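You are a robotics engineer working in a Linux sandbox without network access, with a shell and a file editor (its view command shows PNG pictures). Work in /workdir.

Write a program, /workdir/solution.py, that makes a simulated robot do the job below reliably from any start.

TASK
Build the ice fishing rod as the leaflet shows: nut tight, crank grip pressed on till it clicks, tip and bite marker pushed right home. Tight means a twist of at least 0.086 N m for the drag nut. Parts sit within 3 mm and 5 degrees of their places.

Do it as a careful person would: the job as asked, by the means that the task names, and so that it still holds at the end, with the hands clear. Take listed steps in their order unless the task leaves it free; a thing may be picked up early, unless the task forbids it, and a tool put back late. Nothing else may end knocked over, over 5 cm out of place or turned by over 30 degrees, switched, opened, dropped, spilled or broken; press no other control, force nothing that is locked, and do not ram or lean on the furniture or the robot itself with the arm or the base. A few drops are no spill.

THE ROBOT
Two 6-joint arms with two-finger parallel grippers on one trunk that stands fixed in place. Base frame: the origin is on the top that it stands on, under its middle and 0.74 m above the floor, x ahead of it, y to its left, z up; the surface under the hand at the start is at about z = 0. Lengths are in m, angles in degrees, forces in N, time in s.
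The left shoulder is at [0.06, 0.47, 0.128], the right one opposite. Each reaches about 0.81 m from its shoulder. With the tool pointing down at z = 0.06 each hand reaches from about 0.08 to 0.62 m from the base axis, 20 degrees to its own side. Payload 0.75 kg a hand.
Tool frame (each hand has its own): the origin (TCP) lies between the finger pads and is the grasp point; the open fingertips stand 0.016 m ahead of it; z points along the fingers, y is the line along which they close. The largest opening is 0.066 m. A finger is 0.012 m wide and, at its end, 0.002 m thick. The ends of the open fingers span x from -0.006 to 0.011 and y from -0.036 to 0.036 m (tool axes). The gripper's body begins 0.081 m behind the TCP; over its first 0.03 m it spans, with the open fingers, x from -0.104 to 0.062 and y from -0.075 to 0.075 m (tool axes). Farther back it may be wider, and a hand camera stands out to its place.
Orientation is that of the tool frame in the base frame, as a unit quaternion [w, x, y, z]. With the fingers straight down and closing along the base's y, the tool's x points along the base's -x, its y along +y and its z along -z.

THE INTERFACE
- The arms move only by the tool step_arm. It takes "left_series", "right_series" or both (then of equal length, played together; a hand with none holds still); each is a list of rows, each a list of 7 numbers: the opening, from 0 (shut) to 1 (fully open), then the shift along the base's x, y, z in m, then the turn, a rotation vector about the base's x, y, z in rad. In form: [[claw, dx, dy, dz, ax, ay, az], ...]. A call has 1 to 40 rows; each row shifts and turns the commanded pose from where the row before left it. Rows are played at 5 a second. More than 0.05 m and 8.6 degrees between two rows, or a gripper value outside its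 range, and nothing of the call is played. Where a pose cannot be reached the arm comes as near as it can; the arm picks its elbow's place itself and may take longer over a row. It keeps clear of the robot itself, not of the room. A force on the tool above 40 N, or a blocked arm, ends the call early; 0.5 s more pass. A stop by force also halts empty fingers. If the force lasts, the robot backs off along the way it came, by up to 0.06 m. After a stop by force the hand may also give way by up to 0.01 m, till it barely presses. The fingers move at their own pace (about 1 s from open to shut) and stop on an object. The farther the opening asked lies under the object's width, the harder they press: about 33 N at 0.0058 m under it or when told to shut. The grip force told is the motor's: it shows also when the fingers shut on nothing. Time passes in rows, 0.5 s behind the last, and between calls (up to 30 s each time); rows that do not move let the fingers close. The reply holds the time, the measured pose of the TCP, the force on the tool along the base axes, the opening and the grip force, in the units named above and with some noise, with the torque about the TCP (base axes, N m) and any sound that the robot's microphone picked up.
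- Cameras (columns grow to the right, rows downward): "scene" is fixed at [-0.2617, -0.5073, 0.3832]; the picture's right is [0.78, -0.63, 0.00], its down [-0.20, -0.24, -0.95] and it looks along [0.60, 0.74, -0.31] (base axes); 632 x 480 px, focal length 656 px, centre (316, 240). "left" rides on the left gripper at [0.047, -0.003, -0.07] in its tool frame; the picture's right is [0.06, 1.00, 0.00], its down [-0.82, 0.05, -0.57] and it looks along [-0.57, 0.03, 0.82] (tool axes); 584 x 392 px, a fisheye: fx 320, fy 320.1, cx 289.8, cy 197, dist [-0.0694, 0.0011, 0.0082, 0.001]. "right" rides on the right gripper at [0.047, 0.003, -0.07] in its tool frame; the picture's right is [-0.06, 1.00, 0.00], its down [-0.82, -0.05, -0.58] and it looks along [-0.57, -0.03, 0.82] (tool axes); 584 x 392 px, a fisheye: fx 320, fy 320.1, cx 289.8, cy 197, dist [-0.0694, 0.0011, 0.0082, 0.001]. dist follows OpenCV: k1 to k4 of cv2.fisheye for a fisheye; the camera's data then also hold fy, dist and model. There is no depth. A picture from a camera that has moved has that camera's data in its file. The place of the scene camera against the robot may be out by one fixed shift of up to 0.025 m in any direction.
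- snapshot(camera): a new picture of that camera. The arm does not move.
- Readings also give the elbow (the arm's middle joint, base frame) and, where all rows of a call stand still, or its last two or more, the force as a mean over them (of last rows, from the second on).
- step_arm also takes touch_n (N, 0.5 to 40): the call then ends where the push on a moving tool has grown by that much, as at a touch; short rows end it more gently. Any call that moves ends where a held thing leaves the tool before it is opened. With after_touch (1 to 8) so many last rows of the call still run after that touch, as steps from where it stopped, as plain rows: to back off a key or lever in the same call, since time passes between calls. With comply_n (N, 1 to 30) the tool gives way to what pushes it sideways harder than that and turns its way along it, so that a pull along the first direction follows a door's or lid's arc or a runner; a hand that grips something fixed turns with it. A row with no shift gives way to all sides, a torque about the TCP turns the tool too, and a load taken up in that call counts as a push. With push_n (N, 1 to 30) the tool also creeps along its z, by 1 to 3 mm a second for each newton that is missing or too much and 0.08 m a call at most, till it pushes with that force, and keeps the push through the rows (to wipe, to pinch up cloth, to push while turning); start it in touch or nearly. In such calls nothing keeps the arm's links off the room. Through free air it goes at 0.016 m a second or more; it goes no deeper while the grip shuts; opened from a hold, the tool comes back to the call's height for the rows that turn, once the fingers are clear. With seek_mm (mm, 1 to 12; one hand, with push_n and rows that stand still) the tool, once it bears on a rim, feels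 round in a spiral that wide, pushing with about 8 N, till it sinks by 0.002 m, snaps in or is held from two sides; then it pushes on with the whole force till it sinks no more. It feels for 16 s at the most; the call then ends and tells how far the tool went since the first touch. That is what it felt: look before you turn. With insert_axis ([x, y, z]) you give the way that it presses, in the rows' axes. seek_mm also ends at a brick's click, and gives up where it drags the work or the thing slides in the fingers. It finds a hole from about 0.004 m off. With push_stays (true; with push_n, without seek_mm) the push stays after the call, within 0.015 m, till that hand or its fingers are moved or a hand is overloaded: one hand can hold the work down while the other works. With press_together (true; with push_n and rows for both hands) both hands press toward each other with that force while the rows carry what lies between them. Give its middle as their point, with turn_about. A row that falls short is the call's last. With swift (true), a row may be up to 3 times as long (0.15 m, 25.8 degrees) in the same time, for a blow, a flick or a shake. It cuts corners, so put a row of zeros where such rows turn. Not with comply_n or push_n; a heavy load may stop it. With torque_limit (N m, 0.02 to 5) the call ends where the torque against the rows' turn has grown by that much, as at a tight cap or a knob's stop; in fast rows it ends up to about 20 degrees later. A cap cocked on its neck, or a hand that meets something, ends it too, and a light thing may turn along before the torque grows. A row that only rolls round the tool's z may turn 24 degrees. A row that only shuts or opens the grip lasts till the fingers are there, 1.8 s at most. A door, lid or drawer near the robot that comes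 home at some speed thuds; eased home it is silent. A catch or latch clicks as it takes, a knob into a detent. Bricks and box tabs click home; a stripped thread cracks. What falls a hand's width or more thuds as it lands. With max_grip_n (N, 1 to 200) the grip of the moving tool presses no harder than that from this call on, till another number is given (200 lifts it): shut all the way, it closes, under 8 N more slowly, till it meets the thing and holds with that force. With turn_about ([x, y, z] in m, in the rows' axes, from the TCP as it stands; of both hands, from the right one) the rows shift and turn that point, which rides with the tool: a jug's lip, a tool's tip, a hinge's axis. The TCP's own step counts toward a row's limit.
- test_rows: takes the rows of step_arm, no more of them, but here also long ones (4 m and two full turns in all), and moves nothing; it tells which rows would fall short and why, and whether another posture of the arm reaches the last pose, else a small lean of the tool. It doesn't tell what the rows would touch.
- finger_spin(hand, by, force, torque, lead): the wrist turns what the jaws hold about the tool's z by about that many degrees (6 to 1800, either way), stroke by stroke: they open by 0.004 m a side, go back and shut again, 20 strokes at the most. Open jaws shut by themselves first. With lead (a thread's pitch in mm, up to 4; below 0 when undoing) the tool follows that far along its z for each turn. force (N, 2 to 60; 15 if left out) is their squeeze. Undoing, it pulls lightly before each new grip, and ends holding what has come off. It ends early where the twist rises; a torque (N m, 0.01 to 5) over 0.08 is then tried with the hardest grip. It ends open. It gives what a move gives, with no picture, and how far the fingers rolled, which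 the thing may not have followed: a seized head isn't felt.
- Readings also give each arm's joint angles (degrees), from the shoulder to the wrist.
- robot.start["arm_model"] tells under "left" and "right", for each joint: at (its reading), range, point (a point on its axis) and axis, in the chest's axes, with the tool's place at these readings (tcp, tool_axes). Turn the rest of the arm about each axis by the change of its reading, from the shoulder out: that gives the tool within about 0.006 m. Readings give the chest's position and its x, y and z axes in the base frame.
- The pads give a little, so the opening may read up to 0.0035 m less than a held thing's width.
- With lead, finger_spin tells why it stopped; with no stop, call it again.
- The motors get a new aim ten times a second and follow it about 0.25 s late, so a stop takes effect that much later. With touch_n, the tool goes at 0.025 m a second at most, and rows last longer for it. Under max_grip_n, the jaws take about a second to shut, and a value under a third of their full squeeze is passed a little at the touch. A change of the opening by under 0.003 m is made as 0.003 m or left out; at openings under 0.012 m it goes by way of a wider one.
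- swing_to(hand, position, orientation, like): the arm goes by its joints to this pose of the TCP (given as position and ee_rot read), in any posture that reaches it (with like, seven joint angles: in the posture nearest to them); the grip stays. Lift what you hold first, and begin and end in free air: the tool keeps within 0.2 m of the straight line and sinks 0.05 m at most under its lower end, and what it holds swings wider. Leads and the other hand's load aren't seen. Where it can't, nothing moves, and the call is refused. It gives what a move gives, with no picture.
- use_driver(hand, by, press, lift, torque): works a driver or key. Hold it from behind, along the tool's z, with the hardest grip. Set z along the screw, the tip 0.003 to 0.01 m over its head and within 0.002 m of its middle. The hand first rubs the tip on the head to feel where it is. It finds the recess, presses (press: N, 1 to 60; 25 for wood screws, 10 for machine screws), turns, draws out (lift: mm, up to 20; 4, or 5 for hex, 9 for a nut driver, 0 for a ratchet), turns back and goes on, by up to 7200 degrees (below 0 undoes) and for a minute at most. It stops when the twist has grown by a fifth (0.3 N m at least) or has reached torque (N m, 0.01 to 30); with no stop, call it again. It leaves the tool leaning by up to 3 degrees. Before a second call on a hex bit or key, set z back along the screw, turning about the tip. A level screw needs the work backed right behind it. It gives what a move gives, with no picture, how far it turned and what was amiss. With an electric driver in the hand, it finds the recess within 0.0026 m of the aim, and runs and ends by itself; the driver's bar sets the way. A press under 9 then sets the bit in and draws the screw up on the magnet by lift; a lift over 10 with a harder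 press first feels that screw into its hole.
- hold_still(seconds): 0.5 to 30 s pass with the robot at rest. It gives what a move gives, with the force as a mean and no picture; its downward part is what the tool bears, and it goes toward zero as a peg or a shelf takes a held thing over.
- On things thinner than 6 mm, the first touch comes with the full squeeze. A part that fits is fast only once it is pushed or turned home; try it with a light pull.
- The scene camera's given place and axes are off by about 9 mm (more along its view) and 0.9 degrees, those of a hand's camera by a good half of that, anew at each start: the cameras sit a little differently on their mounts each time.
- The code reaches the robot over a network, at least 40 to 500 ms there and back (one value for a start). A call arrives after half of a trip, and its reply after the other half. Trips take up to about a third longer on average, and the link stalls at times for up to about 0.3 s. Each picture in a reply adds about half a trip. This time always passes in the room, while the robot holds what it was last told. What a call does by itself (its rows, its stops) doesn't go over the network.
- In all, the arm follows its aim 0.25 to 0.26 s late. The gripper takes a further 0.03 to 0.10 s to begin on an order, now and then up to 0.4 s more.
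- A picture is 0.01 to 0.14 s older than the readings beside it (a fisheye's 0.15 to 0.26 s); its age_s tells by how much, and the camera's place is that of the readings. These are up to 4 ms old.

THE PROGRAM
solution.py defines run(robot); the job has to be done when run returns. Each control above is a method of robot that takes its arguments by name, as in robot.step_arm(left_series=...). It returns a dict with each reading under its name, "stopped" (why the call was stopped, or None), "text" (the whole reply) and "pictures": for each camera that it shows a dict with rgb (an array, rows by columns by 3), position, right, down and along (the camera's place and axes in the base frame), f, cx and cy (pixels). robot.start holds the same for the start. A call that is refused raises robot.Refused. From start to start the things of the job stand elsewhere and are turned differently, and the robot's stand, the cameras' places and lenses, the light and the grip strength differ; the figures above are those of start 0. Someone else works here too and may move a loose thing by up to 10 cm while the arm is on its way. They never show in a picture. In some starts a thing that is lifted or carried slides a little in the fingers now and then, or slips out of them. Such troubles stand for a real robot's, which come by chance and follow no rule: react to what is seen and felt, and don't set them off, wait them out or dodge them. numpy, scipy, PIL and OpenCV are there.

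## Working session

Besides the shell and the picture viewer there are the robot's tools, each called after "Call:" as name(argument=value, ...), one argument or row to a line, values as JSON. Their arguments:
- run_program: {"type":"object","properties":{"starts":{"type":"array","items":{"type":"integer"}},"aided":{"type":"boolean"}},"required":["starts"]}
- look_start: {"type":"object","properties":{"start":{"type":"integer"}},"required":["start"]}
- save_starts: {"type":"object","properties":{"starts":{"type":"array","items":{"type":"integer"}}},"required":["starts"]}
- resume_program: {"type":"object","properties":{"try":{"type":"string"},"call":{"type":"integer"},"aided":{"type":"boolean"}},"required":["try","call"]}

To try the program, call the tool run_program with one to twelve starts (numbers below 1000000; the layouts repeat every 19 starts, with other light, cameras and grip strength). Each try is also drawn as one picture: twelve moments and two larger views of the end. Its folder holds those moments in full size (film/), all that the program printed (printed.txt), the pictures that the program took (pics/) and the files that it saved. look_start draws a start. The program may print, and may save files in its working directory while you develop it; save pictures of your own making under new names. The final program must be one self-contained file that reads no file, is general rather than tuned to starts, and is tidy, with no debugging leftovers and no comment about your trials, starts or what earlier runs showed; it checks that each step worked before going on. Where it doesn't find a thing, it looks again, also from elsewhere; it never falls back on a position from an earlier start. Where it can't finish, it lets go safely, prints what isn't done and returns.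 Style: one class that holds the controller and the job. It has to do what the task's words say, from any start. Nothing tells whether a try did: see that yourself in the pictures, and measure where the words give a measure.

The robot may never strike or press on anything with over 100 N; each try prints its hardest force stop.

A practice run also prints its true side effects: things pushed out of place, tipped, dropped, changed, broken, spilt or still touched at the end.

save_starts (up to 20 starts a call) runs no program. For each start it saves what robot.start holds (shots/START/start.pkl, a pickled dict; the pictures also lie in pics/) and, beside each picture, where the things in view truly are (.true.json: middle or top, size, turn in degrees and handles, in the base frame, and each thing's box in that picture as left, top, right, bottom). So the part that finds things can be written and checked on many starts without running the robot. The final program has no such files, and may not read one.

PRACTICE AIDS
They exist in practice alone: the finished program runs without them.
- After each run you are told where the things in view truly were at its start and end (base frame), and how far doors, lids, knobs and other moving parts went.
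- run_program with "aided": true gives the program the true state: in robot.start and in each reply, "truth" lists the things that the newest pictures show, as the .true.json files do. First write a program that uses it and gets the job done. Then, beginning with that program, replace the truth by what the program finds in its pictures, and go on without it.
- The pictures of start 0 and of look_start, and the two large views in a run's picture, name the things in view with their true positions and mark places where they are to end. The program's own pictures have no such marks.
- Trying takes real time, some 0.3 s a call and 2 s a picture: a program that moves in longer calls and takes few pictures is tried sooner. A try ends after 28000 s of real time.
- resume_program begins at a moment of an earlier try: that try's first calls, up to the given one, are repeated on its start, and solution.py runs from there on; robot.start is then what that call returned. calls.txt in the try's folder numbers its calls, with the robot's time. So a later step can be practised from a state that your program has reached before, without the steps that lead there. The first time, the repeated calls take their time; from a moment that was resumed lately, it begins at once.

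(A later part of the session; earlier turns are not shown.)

```bash
cd /workdir && cat src/fing.py src/kin.py src/parts.py
```

```text
# ---------------------------------------------------------------- the hands

OPENING = 0.066


def finger_solids(width, colour=None):
    """Both fingers at that opening in the tool frame: the tapered ends, then the knuckles."""
    end = [(x, y, 16) for x in (-1.2, 8.7) for y in (0, 1.6)] + [(x, y, -14) for x in (-12.1, 14.4) for y in (3, 15.6)]
    knuckle = [(x, y, -14) for x in (-12, 15) for y in (3, 16)] + [(x, y, -34) for x in (-19, 24) for y in (5, 44)]
    knuckle += [(x, y, -62) for x in (-26, 30) for y in (7, 52)]
    return [solid(shade, (np.array(points) + (0, width / 2 / MM, 0)) * (1, side, 1) * MM)
            for points, shade in ((end, colour), (knuckle, None)) for side in (-1, 1)]


def hand_shape(width):
    """The hand at that opening: its solids, points on them, and the room that each point is to keep."""
    fingers = finger_solids(width)
    body = [block(None, (-38, -75, -115), (38, 75, -81)), block(None, (25, -22, -110), (62, 22, -64)),
            block(None, (-108, -28, -160), (-20, 28, -88)), block(None, (-45, -45, -230), (45, 45, -115))]
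    groups = [(skin(fingers[:2], 0.005), MM), (skin(fingers[2:]), 4 * MM), (skin(body, 0.016), 8 * MM)]
    return Record(solids=fingers + body, points=np.vstack([points for points, _ in groups]),
                  margins=np.concatenate([np.full(len(points), margin) for points, margin in groups]))


def pointing(position, yaw, lean=0.0, side=0.0):
    """A tool pose with the fingers down and the camera toward the yaw; a positive lean dips the camera's side."""
    return pose(rot_z(yaw) @ np.diag([1.0, -1.0, -1.0]) @ rot_y(-lean) @ rot_x(side), position)


def finger_mask(view, solids, frame, margin=3):
    """Which pixels the fingers leave free."""
    rows, columns = view.free.shape
    grid = np.stack(np.meshgrid(np.arange(0.5, columns, 2), np.arange(0.5, rows, 2)), -1)
    which, _ = first_hit(view.pose[:3, 3], to_rays(view, grid.reshape(-1, 2)), [(piece, frame) for piece in solids])
    free = cv2.resize((which < 0).reshape(grid.shape[:2]).astype(np.float32), (columns, rows))
    return cv2.erode((free > 0.5).astype(np.float32), np.ones((2 * margin + 1,) * 2, np.uint8))


# ---------------------------------------------------------------- the arms' kinematics

UPPER_ARM, FOREARM, WRIST_TO_TCP = 0.3059, 0.3, 0.1997
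JOINT_LOW = np.array([-170, -88, 14, -170, 14, -170]) * DEG
JOINT_HIGH = np.array([170, 78, 160, 170, 120, 168]) * DEG
STIFFNESS = np.array([130, 120, 210, 45, 85, 16])
LEAST_RETURN = np.array([0.025, 0.07, 0.05, 0.08, 0.08, 0.3]) * DEG
ZERO_SPREAD = np.array([1.0, 0.7, 0.8, 2.5, 2.0, 2.5]) * DEG
SAG_SPREAD = np.array([0.15, 0.2, 0.2, 0.3, 0.3, 0.3]) * DEG


def forward(shoulder, joints):
    upper = rot_z(joints[0]) @ rot_y(joints[1])
    fore = upper @ rot_y(joints[2])
    tool = fore @ rot_z(joints[3]) @ rot_y(joints[4]) @ rot_z(joints[5])
    return pose(tool, shoulder + UPPER_ARM * upper[:, 2] + FOREARM * fore[:, 2] + WRIST_TO_TCP * tool[:, 2])


def backward(shoulder, tool):
    """The joint angles for a tool pose, with the elbow up."""
    wrist = tool[:3, 3] - WRIST_TO_TCP * tool[:3, 2] - shoulder
    bend = np.arccos(np.clip((wrist @ wrist - UPPER_ARM ** 2 - FOREARM ** 2) / (2 * UPPER_ARM * FOREARM), -1, 1))
    lift = np.arctan2(np.hypot(*wrist[:2]), wrist[2]) - np.arctan2(FOREARM * np.sin(bend), UPPER_ARM + FOREARM * np.cos(bend))
    rest = (rot_z(heading(wrist)) @ rot_y(lift + bend)).T @ tool[:3, :3]
    return np.array([heading(wrist), lift, bend, np.arctan2(rest[1, 2], rest[0, 2]),
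                     np.arccos(np.clip(rest[2, 2], -1, 1)), np.arctan2(rest[2, 1], -rest[2, 0])])


def jacobian(shoulder, joints, point):
    """How a point that rides with the tool shifts, and how the tool turns, with each joint."""
    tool = forward(shoulder, joints)
    local = carry(inverse(tool), point)
    return np.array([difference(forward(shoulder, joints + 1e-5 * e), tool, local) for e in np.eye(6)]).T / 1e-5


def slack(joints):
    """How far the joints stay from their limits."""
    return min((joints - JOINT_LOW).min(), (JOINT_HIGH - joints).min())


def friction(joints):
    """How far each joint trails its aim when it moves."""
    reach = UPPER_ARM * np.sin(joints[1]) + FOREARM * np.sin(joints[1] + joints[2])
    return np.array([0.17, 0.28 + 1.85 * reach, 0.5, 0.1, 0.24, 0.2]) * DEG


def straight(shoulder, start, goal, step):
    """Joint angles along a straight line between two tool poses, turning as the joints would."""
    first, last = backward(shoulder, start), backward(shoulder, goal)
    count = int(max(np.linalg.norm(goal[:3, 3] - start[:3, 3]) / step, np.abs(last - first).max() / (8 * DEG))) + 1
    path = []
    for share in np.arange(1, count + 1) / count:
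        even = first + share * (last - first)
        joints = backward(shoulder, pose(forward(shoulder, even)[:3, :3], start[:3, 3] + share * (goal - start)[:3, 3]))
        path.append(joints if slack(joints) > -4 * DEG and np.abs(joints - even).max() < 50 * DEG else even)
    return path


# ---------------------------------------------------------------- the parts

LYING = pose(rot_y(90 * DEG))
ROD_AXIS = offset(z=13.6 * MM) @ LYING
SPINDLE_TOP, SOCKET_MOUTH = 40.5 * MM, 84.3 * MM
PIN_RADIUS, PIN_TOP, SPOOL_TOP = 22.6 * MM, 24 * MM, 13 * MM
CRANK_LENGTH, PLUG_LENGTH, TIP_LENGTH = 25 * MM, 27 * MM, 200 * MM


REACHES = (10, 7, 5, 3, 2, 2)
POST, FOOT = lathe(None, [(0, 52), (400, 52)], sides=12), lathe(None, [(0, 112), (60, 112)], sides=16)
BOARD, TIP_REST = block(None, (-115, -30, 0), (85, 30, 8)), block(None, (-10, -62, 0), (180, 18, 8))
SURVEY_POSES = [(0.17, 0.22, -12), (0.27, 0.26, 0), (0.33, 0.26, 8), (0.17, -0.14, -12), (0.3, -0.14, 4),
                (0.2, -0.32, -12), (0.24, 0.05, -8), (0.3, 0.42, 0), (0.38, 0.36, 10), (0.33, -0.3, 8)]


def make_part(title, solids, middle, colour, area, levels, lying=False, width=0.0, grip=(0, 0, 0, 0), tilt=1, least=0.6):
    """A part: its shape, and for finding it its main colour, that colour's area and its middle's heights at rest."""
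    return Record(title=title, solids=solids, middle=np.array(middle) * MM, colour=colour, area=area * MM * MM,
                  levels=np.array(levels) * MM, lying=lying, width=width * MM, skin=skin(solids),
                  grip_spot=np.array([0, 0, grip[0]]) * MM, grip_depth=grip[1] * MM, grip_aside=grip[2] * MM,
                  grip_above=grip[3] * MM, tilt=tilt, least=least, laid_out=2 if colour in ('black', 'white') else 1,
                  frame=None, carrier=None, home=None, touched=False)


def make_parts():
    """All parts, each with z along its own axis and the origin at the end that goes on first."""
    def face(colour, height, radius):
        return lathe(colour, [(height - 0.05, radius), (height + 0.05, radius)], sides=24)

    handle = [lathe('green', [(0, 35), (6, 35), (7.1, 33.9)], sides=48),
              block('green', (31.1, -10.6, -0.5), (52.3, 10.6, 24.7), 2.2),
              block('green', (-50.2, -11.9, -0.5), (-32.2, 11.9, 25.5), 2.2),
              lathe('green', [(50, 9.55), (83.7, 9.55), (84.3, 9)], ROD_AXIS),
              lathe('cork', [(-150.3, 11.4), (-144.7, 13.6), (-100, 14.1), (-49.7, 12.3)], ROD_AXIS),
              lathe(None, [(7, 4), (25.5, 4), (39, 3.2), (40.5, 2)], sides=12)]
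    spool = [lathe('red', [(11.8, 29.3), (13, 29.3)], sides=48), lathe('red', [(0, 29.3), (1.3, 29.3)], sides=48),
             lathe('line', [(1.3, 27.3), (11.8, 27.3)]), face('hole', 13, 4.27)]
    nut = [lathe('black', [(4, 12.55), (12.7, 12.55), (14, 11.2)]), lathe(None, [(0, 7), (4, 7)], sides=12),
           face('brass', 14, 5.45)]
    tip = [lathe('black', [(0, 2.5), (1.5, 4), (27.5, 4)]), lathe('black', [(27, 6.9), (52, 6.9), (56.7, 3.5)]),
           lathe('yellow', [(56.2, 2.33), (197.3, 1.9), (200, 0.8)], sides=16)]
    marker = [lathe('orange', [(0, 5.6), (24.2, 5.6), (27.2, 3.1)]), lathe(None, [(27.2, 1.3), (51.2, 1.3)], sides=8),
              lathe('red', [(51.2, 1.9), (52.7, 3.4), (56.3, 3.4), (57.8, 1.9)], sides=16)]
    crank = [lathe('white', [(0, 5.2), (0.9, 6.05), (22.1, 6.5), (25, 4.6)])]
    cork = [lathe('cork', [(0, 15.95), (3, 15.95)]), face('hole', 3, 4.7)]
    brass = [lathe('brass', [(0, 10.8), (2, 10.8)]), face('hole', 2, 4.85)]
    return {
        'handle': make_part('handle', handle, (8, 0, 12), 'green', 5200, [12], False, 23.8, (0, 16, 3, 16), 0.3),
        'cork': make_part('cork washer', cork, (0, 0, 1.5), 'cork', 760, [19.5, 9.5, 1.5], False, 32, (1.5, 12.5, 3, 8), 1.5, 0.72),
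        'spool': make_part('spool', spool, (0, 0, 11), 'red', 2700, [11], False, 58, (4, 16, 3, 13), 0.3),
        'brass': make_part('brass washer', brass, (0, 0, 1), 'brass', 320, [19, 9, 1], False, 22, (1, 13, 3, 8), 1.5),
        'nut': make_part('drag nut', nut, (0, 0, 10), 'black', 520, [10, 18], False, 25, (8, 16, 0, 10), 1),
        'crank': make_part('crank grip', crank, (0, 0, 12.5), 'white', 300, [6.5, 14.5], True, 13, (15, 12, 3, 12), 5, 0.5),
        'tip': make_part('tip', tip, (0, 0, 42), 'yellow', 620, [20, 6], True, 14, (42, 11, 3, 14), 1),
        'marker': make_part('bite marker', marker, (0, 0, 13), 'orange', 290, [20, 5.5], True, 11, (17, 12, 3, 12), 2)}


def resting(part, spot, yaw):
    """The frame of a part that rests level with its middle at that spot."""
    rotation = rot_z(yaw) @ (LYING[:3, :3] if part.lying else np.eye(3))
    return pose(rotation, spot - rotation @ part.middle)


def yaw_of(part, frame):
    return heading(frame[:3, 2 if part.lying else 0])


def colour_map(view, colour):
    """How much each pixel looks like that colour, from 0 to 1; white counts where it outshines its surroundings."""
    if colour not in view.maps:
        tone = tones(view.rgb)
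        view.maps[colour] = np.exp(-0.25 * unlike(colour, tone) ** 2)
        if colour == 'white':
            light = cv2.GaussianBlur(tone[..., 0] + 2 * tone[..., 2], (0, 0), 1)
            stride = int(np.clip(2 / view.pose[2, 3], 4, 22))
            around = cv2.resize(percentile_filter(light[::stride, ::stride], 70, 13), light.shape[::-1])
            view.maps[colour] = np.clip((light - around) / 0.2, 0, 1) * (unlike(colour, tone * (0, 1, 1) + (0.3, 0, 0)) < 2)
    return view.maps[colour].astype(np.float32)


def slide(view, part, frame, span, others=()):
    """Move a frame across the line of sight to where its outline encloses its colours best."""
    marks = outline(view, part.solids, frame, others, 120)
    if len(marks.points) < 10:
        return frame
    steps = np.linspace(-span, span, 31)
    shifts = np.stack(np.meshgrid(steps, steps), -1).reshape(-1, 1, 2)
    total = -0.1 * len(marks.points) * np.linalg.norm(shifts[:, 0], axis=1) / span
    for colour in set(marks.inside) & set(PALETTE):
        shade, own = colour_map(view, colour) * view.free, marks.inside == colour
        for side in (-1, 1):
            total -= side * sample(shade, shifts + marks.pixels[own] + 2 * side * marks.normals[own]).sum(1)
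    middle = carry(frame, marks.points).mean(0)
    ray = to_rays(view, to_pixels(view, middle) + shifts[np.argmax(total), 0])
    return offset(*(view.pose[:3, 3] + ray * np.linalg.norm(middle - view.pose[:3, 3]) - middle)) @ frame


def blob_guesses(view, part):
    """Frames in which the part might rest, from patches of its colour that have about its size."""
    mask = ((colour_map(view, part.colour) > 0.45) * view.free).astype(np.uint8)
    count, labels, stats, _ = cv2.connectedComponentsWithStats(cv2.morphologyEx(mask, cv2.MORPH_CLOSE, np.ones((3, 3))))
    eye, found = view.pose[:3, 3], []
    for label in np.flatnonzero(stats[1:, cv2.CC_STAT_AREA] > 25) + 1:
        spots = to_level(view, np.argwhere(labels == label)[:, ::-1], part.levels[0])
        centre = spots.mean(0)
        distance = np.linalg.norm(centre - eye)
        size = len(spots) * (distance / view.focal[0]) ** 2 * np.sqrt(distance / abs(eye[2] - centre[2])) / part.area
        if not (0.25 < size < 2.5 and distance < 0.6):
            continue
        way = np.append(np.linalg.eigh(np.cov(spots[:, :2].T))[1][:, 1], 0)
        if part.colour == 'yellow':
            guesses = [resting(part, centre + side * way * shift, heading(side * way)) for side in (1, -1)
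                       for along in [(spots - centre) @ way * side] for shift in (along.min() - 0.015, along.max() - 0.158)]
        else:
            sides = (1, -1) if part.lying or part.colour == 'green' else (1,)
            guesses = [resting(part, centre, heading(side * way)) for side in sides]
        found.append((abs(np.log(size)), guesses))
    return [guess for _, guesses in sorted(found, key=lambda entry: entry[0])[:6] for guess in guesses]


def fit_resting(view, part, guess, span, others=()):
    """Fit a part that lies about level, starting near the guess."""
    frame = slide(view, part, guess, span, others)
    prior = resting(part, carry(frame, part.middle), yaw_of(part, frame))
    firmness = firm(0.015, 2 * DEG, 15 * DEG, rise=0.006)
    found = fit(view, part, prior, prior, firmness, others, REACHES)
    height = carry(found.frame, part.middle)[2]
    distance = np.linalg.norm(found.frame[:3, 3] - view.pose[:3, 3])
    if np.abs(height - part.levels).min() > 0.012 + 0.05 * distance:
        found.score = 0.0
    found.merit = merit(view, part, found) if found.score else 0.0
    return found


def merit(view, part, found):
    """How surely a fit is that part, with nothing else to go by: all its colours seen, bordered and filled."""
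    marks, shares = found.marks, []
    for colour in {piece.colour for piece in part.solids} & set(PALETTE):
        own = marks.inside == colour
        if own.sum() < 3:
            return 0.0
        shares.append(found.support[own].mean() * min(1.0, 0.35 + own.sum() / np.sum(marks.wanted == colour)))
    own = marks.inside == part.colour
    depth = 3 * MM / np.linalg.norm(carry(found.frame, part.middle) - view.pose[:3, 3]) * view.focal[0]
    inward = marks.normals[own] * (depth if part.colour == 'white' else 2)
    fill = sample(colour_map(view, part.colour), (marks.pixels[own] - inward)[None]).mean()
    return np.sqrt(min(shares) * np.mean(shares)) * min(1.0, 2 * fill)


def pin_bearing(view, spool, others):
    """The angle about the spool's axis at which its pin stands out against its face, and how clearly."""
    angles = np.arange(0, 360, 0.5) * DEG
    across = np.array([-1.2, 0, 1.2, -3.4, -2.8, 2.8, 3.4]) * MM
    stick = np.array([(PIN_RADIUS, y, z) for y in across for z in np.linspace(SPOOL_TOP + 3 * MM, PIN_TOP - 0.5 * MM, 6)])
    pixels = to_pixels(view, carry(spool, np.array([stick @ rot_z(angle).T for angle in angles])))
    eye, rays = view.pose[:3, 3], to_rays(view, pixels.reshape(-1, 2))
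    face = lathe(None, [(12.9, 28.3), (13, 28.3)])
    valid = (first_hit(eye, rays, [(face, spool)] + others)[0] == 0).reshape(pixels.shape[:2]) * sample(view.free, pixels)
    tone = tones(sample(view.rgb, pixels)).reshape(len(angles), len(across), -1, 3)
    valid = valid.reshape(tone.shape[:3])
    beside = np.sum(tone[:, 3:] * valid[:, 3:, :, None], (1, 2)) / (valid[:, 3:].sum((1, 2))[:, None] + 1e-6)
    odd = np.linalg.norm((tone - beside[:, None, None]) * (0.6, 1, 0.5), axis=-1) * valid
    score = odd[:, :3].sum((1, 2)) / 18 - odd[:, 3:].sum((1, 2)) / (valid[:, 3:].sum((1, 2)) + 1e-6)
    score *= valid[:, 3:].mean((1, 2)) > 0.4
    apart = wrap(angles - angles[np.argmax(score)])
    peak = np.maximum(score - 0.5 * score.max(), 0) * (np.abs(apart) < 8 * DEG)
    return angles[np.argmax(score)] + peak @ apart / (peak.sum() + 1e-9), score.max() - score[np.abs(apart) > 15 * DEG].max()
```

```bash
cd /workdir && cat src/ctl.py
```

```text
# ---------------------------------------------------------------- the controller and the job

TRAVEL_HEIGHT = 0.1
FINGER_END, PAD_MIDDLE = 16 * MM, 3 * MM
SEATS = {'cork': 8 * MM, 'spool': 11 * MM, 'brass': 24.4 * MM, 'nut': 33 * MM}
NUT_HOME, STROKE = 26.4 * MM, 310 * DEG
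SPINS = np.arange(0, 360, 15) * DEG
SWEEP = lathe(None, [(60, 40), (105, 80), (125, 112), (400, 112)], sides=24)


class Mishap(Exception):
    """A step went wrong; the message says how."""


class RodBuilder:
    """Builds the rod with both arms, guided by the hands' cameras.

    One Kalman filter holds the errors of the joints' readings and the places of the loose parts. A part's frame is
    relative to its carrier: the table (None), the hand that holds it, or the handle on which it is mounted.
    """

    def __init__(self, robot):
        self.robot, self.parts, self.view = robot, make_parts(), None
        self.handle = self.parts['handle']
        self.left, self.right = self.arms = [self.make_arm(name, 12 * k) for k, name in enumerate(('left', 'right'))]
        for number, part in enumerate(self.parts.values()):
            part.slot = np.arange(6) + 24 + 6 * number
        self.errors = np.zeros(24)
        self.doubt = np.diag(np.r_[ZERO_SPREAD, SAG_SPREAD, ZERO_SPREAD, SAG_SPREAD, np.ones(6 * len(self.parts))] ** 2)
        self.read(robot.start)
        for arm in self.arms:
            self.rebase(arm, pointing(forward(arm.shoulder, arm.told)[:3, 3], np.pi))

    def make_arm(self, name, slot):
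        start = self.robot.start
        shoulder = np.add(start['chest position'], start['arm_model'][name]['point'][1])
        return Record(name=name, shoulder=shoulder, zero=np.arange(6) + slot, sag=np.arange(6) + slot + 6, told=None,
                      grip=OPENING, mount=None, holds=None, carrier=None, parked=False)

    # ------------------------------------------------------------ moving

    def read(self, reply):
        """Take in the readings of a reply."""
        self.reply = reply
        for arm in self.arms:
            rotation = Rotation.from_quat(np.roll(reply[arm.name + '_ee_rot'], -1)).as_matrix()
            told = backward(arm.shoulder, pose(rotation, reply[arm.name + '_position']))
            kept = 1.0 if arm.told is None else np.exp(-np.abs(told - arm.told).max() / (60 * DEG))
            self.errors[arm.sag] *= kept
            self.doubt[arm.sag] *= kept
            self.doubt[:, arm.sag] *= kept
            self.doubt[arm.sag, arm.sag] += (1 - kept ** 2) * SAG_SPREAD ** 2
            arm.told, arm.width = told, reply[arm.name + '_width']
        self.locate_arms()

    def locate_arms(self):
        for arm in self.arms:
            arm.joints = arm.told + self.errors[arm.zero] + self.errors[arm.sag]
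            arm.frame = forward(arm.shoulder, arm.joints)
        if self.view:
            self.view.pose = self.view.arm.frame @ self.view.arm.mount

    def rebase(self, arm, aim=None):
        """Start counting the commanded pose anew, as the robot does after a stop."""
        arm.aim = forward(arm.shoulder, arm.told) if aim is None else aim
        arm.lead = backward(arm.shoulder, arm.aim) - arm.told
        arm.play = np.c_[arm.lead, arm.play[:, 1] if aim is None else np.zeros(6)]
        arm.play_doubt = np.tile(np.diag([0.4 * DEG, 0.1 * DEG]) ** 2, (6, 1, 1))

    def command(self, aims, **options):
        """Play rows through the commanded poses, a list for each arm's name. Tell whether they ran to their end."""
        arms, rows = [arm for arm in self.arms if arm.name in aims], {name: [] for name in aims}
        for goals in zip(*(aims[arm.name] for arm in arms)):
            steps = np.array([difference(goal, arm.aim, np.zeros(3)) for arm, goal in zip(arms, goals)])
            count = int(np.max(np.linalg.norm(steps.reshape(-1, 2, 3), axis=2) / (0.048, 8.4 * DEG))) + 1
            for arm, goal, step in zip(arms, goals, steps):
                rows[arm.name] += [[float(arm.grip / OPENING), *(step / count).tolist()]] * count
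                arm.aim = goal
        self.view = None
        for first in range(0, len(rows[arms[0].name]), 40):
            self.read(self.robot.step_arm(**{name + '_series': rows[name][first:first + 40] for name in rows}, **options))
            if self.reply['stopped'] or 'out of reach' in self.reply['text']:
                for arm in arms:
                    self.rebase(arm)
                return False
        for arm in arms:
            arm.lead = backward(arm.shoulder, arm.aim) - arm.told
        return True

    def follow(self, arm, path, free=True, **options):
        """Go through joint angles, each joint aimed ahead by its friction, which moves through free air also teach."""
        aims, start, last, lead, way = [], arm.told, arm.told, arm.lead, np.zeros(6)
        for joints in np.array(path) - (arm.joints - arm.told):
            onward = np.sign(joints - last) == np.sign(lead - arm.play[:, 0])
            moving = np.abs(joints - last) > np.where(onward, 0.02 * DEG, LEAST_RETURN)
            way, last = np.where(moving, np.sign(joints - last), way), np.where(moving, joints, last)
            lead = np.where(way != 0, arm.play[:, 0] + way * (friction(joints) + arm.play[:, 1]), lead)
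            aims.append(forward(arm.shoulder, joints + lead))
        if not self.command({arm.name: aims}, **options):
            raise Mishap(f"the {arm.name} arm was stopped: {self.reply['stopped'] or 'out of reach'}")
        travel = np.abs(arm.told - start)
        arm.play_doubt += np.diag([0.012 * travel[:3].max() + 0.03 * DEG, 0.002 * travel[:3].max()]) ** 2
        for joint in np.flatnonzero(way * free):
            slope, doubt = np.array([1, way[joint]]), arm.play_doubt[joint]
            gain = doubt @ slope / (slope @ doubt @ slope + (0.07 * DEG + 0.005 * travel[joint]) ** 2)
            arm.play[joint] += gain * (arm.lead[joint] - way[joint] * friction(arm.told)[joint] - slope @ arm.play[joint])
            arm.play_doubt[joint] = doubt - np.outer(gain, slope @ doubt)

    def move(self, arm, goal, within=None, step=0.02, free=True):
        """Go straight to a tool pose, and creep on till it is reached within that much sideways."""
        arm.parked = False
        self.follow(arm, straight(arm.shoulder, arm.frame, goal, step), free)
        for _ in range(8 if within else 0):
            miss = difference(goal, arm.frame, np.zeros(3))
            askew = np.linalg.norm(miss[3:]) > 0.6 * DEG
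            if np.hypot(*miss[:2]) < within and abs(miss[2]) < 2 * within and not askew:
                break
            slopes = jacobian(arm.shoulder, arm.joints, arm.frame[:3, 3])
            nudge = np.linalg.solve(slopes, miss) if askew else np.r_[np.linalg.solve(slopes[:3, :3], miss[:3]), 0, 0, 0]
            self.follow(arm, [arm.joints + nudge], free)

    def advance(self, arm, goal, way, step=2.5 * MM):
        """Creep along a line to a tool pose. Return how much of the way is left where the tool is held up."""
        stalls, left = 0, (goal - arm.frame)[:3, 3] @ way
        while left > 0.6 * MM and stalls < 2:
            self.move(arm, offset(*(-way * max(left - step, -0.5 * MM))) @ goal)
            before, left = left, (goal - arm.frame)[:3, 3] @ way
            stalls = stalls + 1 if before - left < 0.35 * step else 0
        return left

    def centre(self, arm):
        """Aim each joint at the middle of its friction, so that the arm stays put."""
        self.command({arm.name: [forward(arm.shoulder, arm.told + arm.play[:, 0])]})

    def roll(self, arm, angle, step=8 * DEG, **options):
        """Turn the wrist alone to that angle. Tell whether it got there."""
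        turns = np.linspace(0, angle - arm.joints[5], int(abs(angle - arm.joints[5]) / step) + 2)[1:]
        return self.command({arm.name: [arm.aim @ pose(rot_z(by)) for by in turns]}, **options)

    def jaws(self, arm, width, force=200):
        arm.grip = float(np.clip(width, 0, OPENING))
        self.command({arm.name: [arm.aim]}, max_grip_n=force)

    def travel(self, arm, goal):
        """Go to a tool pose over the things on the table, turning the hand where it has room."""
        for other in self.arms:
            if other is not arm and not other.parked and not other.holds:
                self.park(other)
        self.fly(arm, goal)

    def park(self, arm):
        self.fly(arm, pointing((0.25, np.sign(arm.shoulder[1]) * 0.42, 0.24), np.pi))
        arm.parked = True

    def fly(self, arm, goal):
        ends = [self.raised(arm, frame) for frame in (arm.frame, goal)]
        between = (ends[0][:3, 3] + ends[1][:3, 3]) / 2
        routes = [[]] + [[pose(end[:3, :3], (x, y, max(between[2], height))) for end in ends]
                         for height in (0.12, 0.2) for x, y in ((0.26, between[1]), (0.3, arm.shoulder[1] * 0.35))]
        shape, pieces, best = self.shape_of(arm), self.obstacles(arm), None
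        for route in routes:
            stops = [ends[0], *route, ends[1]]
            path = [joints for leg in zip(stops, stops[1:]) for joints in straight(arm.shoulder, *leg, 0.04)]
            gap = min(self.room(forward(arm.shoulder, joints), shape, pieces) for joints in path)
            if best is None or gap > best[0] + 2 * MM:
                best = gap, path
            if gap > 2 * MM:
                break
        arm.parked = False
        self.follow(arm, straight(arm.shoulder, arm.frame, ends[0], 0.02) + best[1] + straight(arm.shoulder, ends[1], goal, 0.02))

    def raised(self, arm, frame):
        """The pose at the height for travel, drawn toward the shoulder where it would be out of reach."""
        frame = offset(z=max(TRAVEL_HEIGHT - frame[2, 3], 0)) @ frame
        for _ in range(10):
            if backward(arm.shoulder, frame)[2] < JOINT_LOW[2]:
                frame = offset(*(5 * MM * unit(arm.shoulder - frame[:3, 3]) * (1, 1, 0))) @ frame
        return frame

    # ------------------------------------------------------------ room to move

    def where(self, thing):
        return thing.frame if thing.carrier is None else self.where(thing.carrier) @ thing.frame

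    def pieces(self, *left_out):
        """The solids of all known parts but these and what they carry, with their frames."""
        return [(piece, self.where(part)) for part in self.parts.values() for piece in part.solids
                if part.frame is not None and not any(part is out or part.carrier is out for out in left_out)]

    def fixtures(self):
        """The robot's feet, and the stands on which the washers and the tip were laid out."""
        found = [(POST, np.eye(4))] + [(FOOT, offset(*arm.shoulder[:2])) for arm in self.arms]
        cork, brass, tip = (self.parts[name].home for name in ('cork', 'brass', 'tip'))
        if cork is not None and brass is not None:
            found.append((BOARD, pose(rot_z(heading((brass - cork)[:3, 3])), cork[:3, 3] * (1, 1, 0))))
        if tip is not None:
            found.append((TIP_REST, pose(rot_z(heading(tip[:3, 2])), tip[:3, 3] * (1, 1, 0))))
        return found

    def obstacles(self, arm, *left_out):
        other = self.right if arm is self.left else self.left
        hand = [(piece, other.frame) for piece in hand_shape(other.width).solids] if other.holds else []
        return self.pieces(arm, *left_out) + self.fixtures() + hand

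    def shape_of(self, arm, width=None):
        """The points of a hand and of what it holds, with the room that they are to keep."""
        shape = hand_shape(arm.width if width is None else width)
        if arm.holds:
            shape.points = np.vstack([shape.points, carry(arm.holds.frame, arm.holds.skin)])
            shape.margins = np.r_[shape.margins, np.full(len(arm.holds.skin), MM)]
        return shape

    def room(self, tool, shape, pieces):
        """The room to spare at a tool pose: to things, to the table, and to the leaflet that leans behind the parts."""
        points = carry(tool, shape.points)
        laid_out = [carry(part.home, part.middle)[0] for name, part in self.parts.items()
                    if part.home is not None and name in ('cork', 'brass', 'tip')]
        back = max([carry(tool, (0, 0, FINGER_END))[0], *laid_out]) + 0.035
        behind = np.where(points[:, 2] < 0.28, back + 0.33 * points[:, 2] - points[:, 0], 1)
        gap = min((points[:, 2] - shape.margins + 2 * MM).min(), (behind - shape.margins).min(), 0.03)
        return distance_to(pieces, points, shape.margins, gap) if gap > 0 else gap

    def ease(self, arm, tool, shape, pieces, rise=0.04):
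        """What speaks against a tool pose that is approached from above; None where it cannot be taken."""
        joints = backward(arm.shoulder, tool)
        spare = min(slack(joints), slack(backward(arm.shoulder, offset(z=rise) @ tool)))
        if spare < 0:
            return None
        gap = self.room(tool, shape, pieces)
        if gap < -8 * MM:
            return None
        return max(0, 1 - spare / (20 * DEG)) + 0.1 * abs(joints[5]) + max(0, 1 - gap / (3 * MM)) + 8 * max(0, -gap / (3 * MM))

    # ------------------------------------------------------------ seeing

    def look(self, arm):
        """Take a picture with a hand's camera."""
        self.read(self.robot.hold_still(seconds=0.5))
        picture = self.robot.snapshot(camera=arm.name)['pictures'][arm.name]
        if arm.mount is None:
            arm.mount = self.find_mount(arm, picture)
        self.view = view = make_view(picture, arm.frame @ arm.mount)
        view.arm = arm
        view.free *= finger_mask(view, finger_solids(arm.width), arm.frame)
        return view

    def find_mount(self, arm, picture):
        """Where the camera truly sits on the hand, from the open fingers in its picture."""
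        axes = Rotation.from_matrix(np.array([picture[name] for name in ('right', 'down', 'along')]).T).as_matrix()
        given = inverse(forward(arm.shoulder, arm.told)) @ pose(axes, picture['position'])
        view, fingers = make_view(picture, given), Record(solids=finger_solids(arm.width, 'black'), middle=given[:3, 3])
        fits = [fit(view, fingers, offset(*(along * given[:3, 2])), np.eye(4), firm(7 * MM, 0.4 * DEG, 0.4 * DEG),
                    reaches=(35, 25, 12, 6, 3, 2, 2)) for along in (-0.012, 0, 0.012)]
        return inverse(max(fits, key=lambda found: found.score).frame) @ given

    def link(self, part):
        """How the filter's errors show in a sighting of a part, and how such a sighting scatters."""
        arm, middle = self.view.arm, carry(self.where(part), part.middle)
        slopes, thing = np.zeros((6, len(self.doubt))), part
        while thing is not None and thing is not arm:
            lever = np.eye(6)
            lever[:3, 3:] = np.cross(middle - carry(self.where(thing), thing.middle), np.eye(3))
            axes = np.eye(3) if thing.carrier is None else self.where(thing.carrier)[:3, :3]
            slopes[:, thing.slot] = lever @ np.kron(np.eye(2), axes)
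            thing = thing.carrier
        if thing is None:
            slopes[:, arm.zero] = slopes[:, arm.sag] = -jacobian(arm.shoulder, arm.joints, middle)
        sight = middle - self.view.pose[:3, 3]
        distance = np.linalg.norm(sight)
        depth = distance * (0.002 + 0.1 * MM / np.sqrt(part.area / np.pi) + 0.02 * distance)
        return slopes, np.linalg.inv(firm(0.002 * distance, 0.8 * DEG, 0.8 * DEG, unit(sight), depth))

    def learn(self, part, found):
        """Correct the filter by a fit; a part that is far from where it was expected is taken to have moved."""
        for anew in (part.frame is None, True):
            if anew and part.carrier is None:
                self.set_down(part, found.frame, 0.05, 1.0)
            elif anew:
                self.attach(part, part.carrier, found.frame, (6, 6, 6), (10, 10, 10))
            slopes, scatter = self.link(part)
            spread = slopes @ self.doubt @ slopes.T + scatter
            weigh = np.linalg.inv(np.eye(6) + found.information @ spread)
            pull = weigh @ (found.information @ difference(found.frame, self.where(part), part.middle) + found.pull)
            found.surprise = pull @ spread @ pull
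            if anew or found.surprise < 25:
                break
        step = self.doubt @ slopes.T @ pull
        self.doubt -= self.doubt @ slopes.T @ weigh @ found.information @ slopes @ self.doubt
        self.doubt = (self.doubt + self.doubt.T) / 2
        self.errors += step[:24]
        for other in self.parts.values():
            if other.frame is not None:
                other.frame = change(other.frame, step[other.slot], carry(other.frame, other.middle))
                other.home = other.home if other.touched else other.frame
        self.locate_arms()

    def attach(self, part, carrier, frame, shifts, turns):
        """Take a part to be on a carrier at that frame, within shifts (mm) and turns (degrees) in the carrier's axes."""
        part.carrier, part.frame = carrier, frame if carrier is None else inverse(self.where(carrier)) @ frame
        self.doubt[part.slot] = 0
        self.doubt[:, part.slot] = 0
        self.doubt[part.slot, part.slot] = np.r_[np.multiply(shifts, MM), np.multiply(turns, DEG)] ** 2

    def set_down(self, part, frame, shift, spin):
        """Take a part to rest level about there, not known better than by that shift and spin."""
        levels = part.levels if part.touched else part.levels[:part.laid_out]
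        frame = resting(part, np.r_[carry(frame, part.middle)[:2], levels.mean()], yaw_of(part, frame))
        self.attach(part, None, frame, (shift / MM, shift / MM, 0.4 + 0.7 * np.ptp(levels) / MM), (part.tilt, part.tilt, spin / DEG))

    def loosen(self, part, shifts, turns):
        """Allow for a part's having been nudged."""
        self.doubt[part.slot, part.slot] += np.r_[np.multiply(shifts, MM), np.multiply(turns, DEG)] ** 2

    def track(self, part):
        """Find a part near where it is expected in the last picture. Tell whether it was there."""
        view, expected = self.view, self.where(part)
        others = [entry for entry in self.pieces() if not any(entry[0] is own for own in part.solids)]
        slopes, scatter = self.link(part)
        spread = slopes @ self.doubt @ slopes.T + scatter + np.diag([1.5 * MM] * 3 + [1 * DEG] * 3) ** 2
        distance = np.linalg.norm(carry(expected, part.middle) - view.pose[:3, 3])
        span = np.clip(3 * np.sqrt(spread[0, 0] + spread[1, 1]) / distance * view.focal[0], 12, 45)
        found = fit(view, part, slide(view, part, expected, span, others), expected, np.linalg.inv(2 * spread), others, REACHES)
        if found.score < 0.75:
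            wider = fit(view, part, slide(view, part, expected, span + 25, others), expected, np.linalg.inv(30 * spread), others,
                        (14, *REACHES))
            found = wider if wider.score > found.score + 0.08 else found
        if found.score < (0.5 if part.carrier is None else 0.4) or found.seen < 0.25:
            return False
        self.learn(part, found)
        return True

    def search(self, part):
        """Find a loose part anywhere in the last picture. Tell whether it was found."""
        fits = [fit_resting(self.view, part, guess, 12) for guess in blob_guesses(self.view, part)]
        fits = [found for found in fits if found.merit > part.least and not self.taken(part, found.frame)]
        if fits:
            part.frame = None
            self.learn(part, max(fits, key=lambda found: found.merit))
        return bool(fits)

    def taken(self, part, frame):
        """Whether a place cannot be this part's: off the work area, or inside another part."""
        middle = carry(frame, part.middle)
        inside = distance_to(self.pieces(part), middle[None]) < 0
        return inside or not (-0.05 < middle[0] < 0.65 and abs(middle[1]) < 0.62)

    def survey(self, wanted):
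        """Look over the table from above till these parts are found."""
        for x, y, lean in SURVEY_POSES:
            arm = self.left if y > 0 else self.right
            self.travel(arm, pointing((x, y, 0.22), np.pi, lean * DEG))
            self.look(arm)
            for part in self.parts.values():
                if part.carrier is None and not (part.frame is not None and self.track(part)):
                    self.search(part)
            if all(part.frame is not None for part in wanted):
                return
        raise Mishap('not found: ' + ', '.join(part.title for part in wanted if part.frame is None))

    def find(self, arm, part):
        """Look at a part that is expected below the hand; else look for it from higher up, then from elsewhere."""
        self.look(arm)
        if self.track(part) or self.search(part):
            return
        self.travel(arm, self.raised(arm, offset(z=0.22 - arm.frame[2, 3]) @ arm.frame))
        self.look(arm)
        if not self.search(part):
            part.frame = None
            self.survey([part])
```

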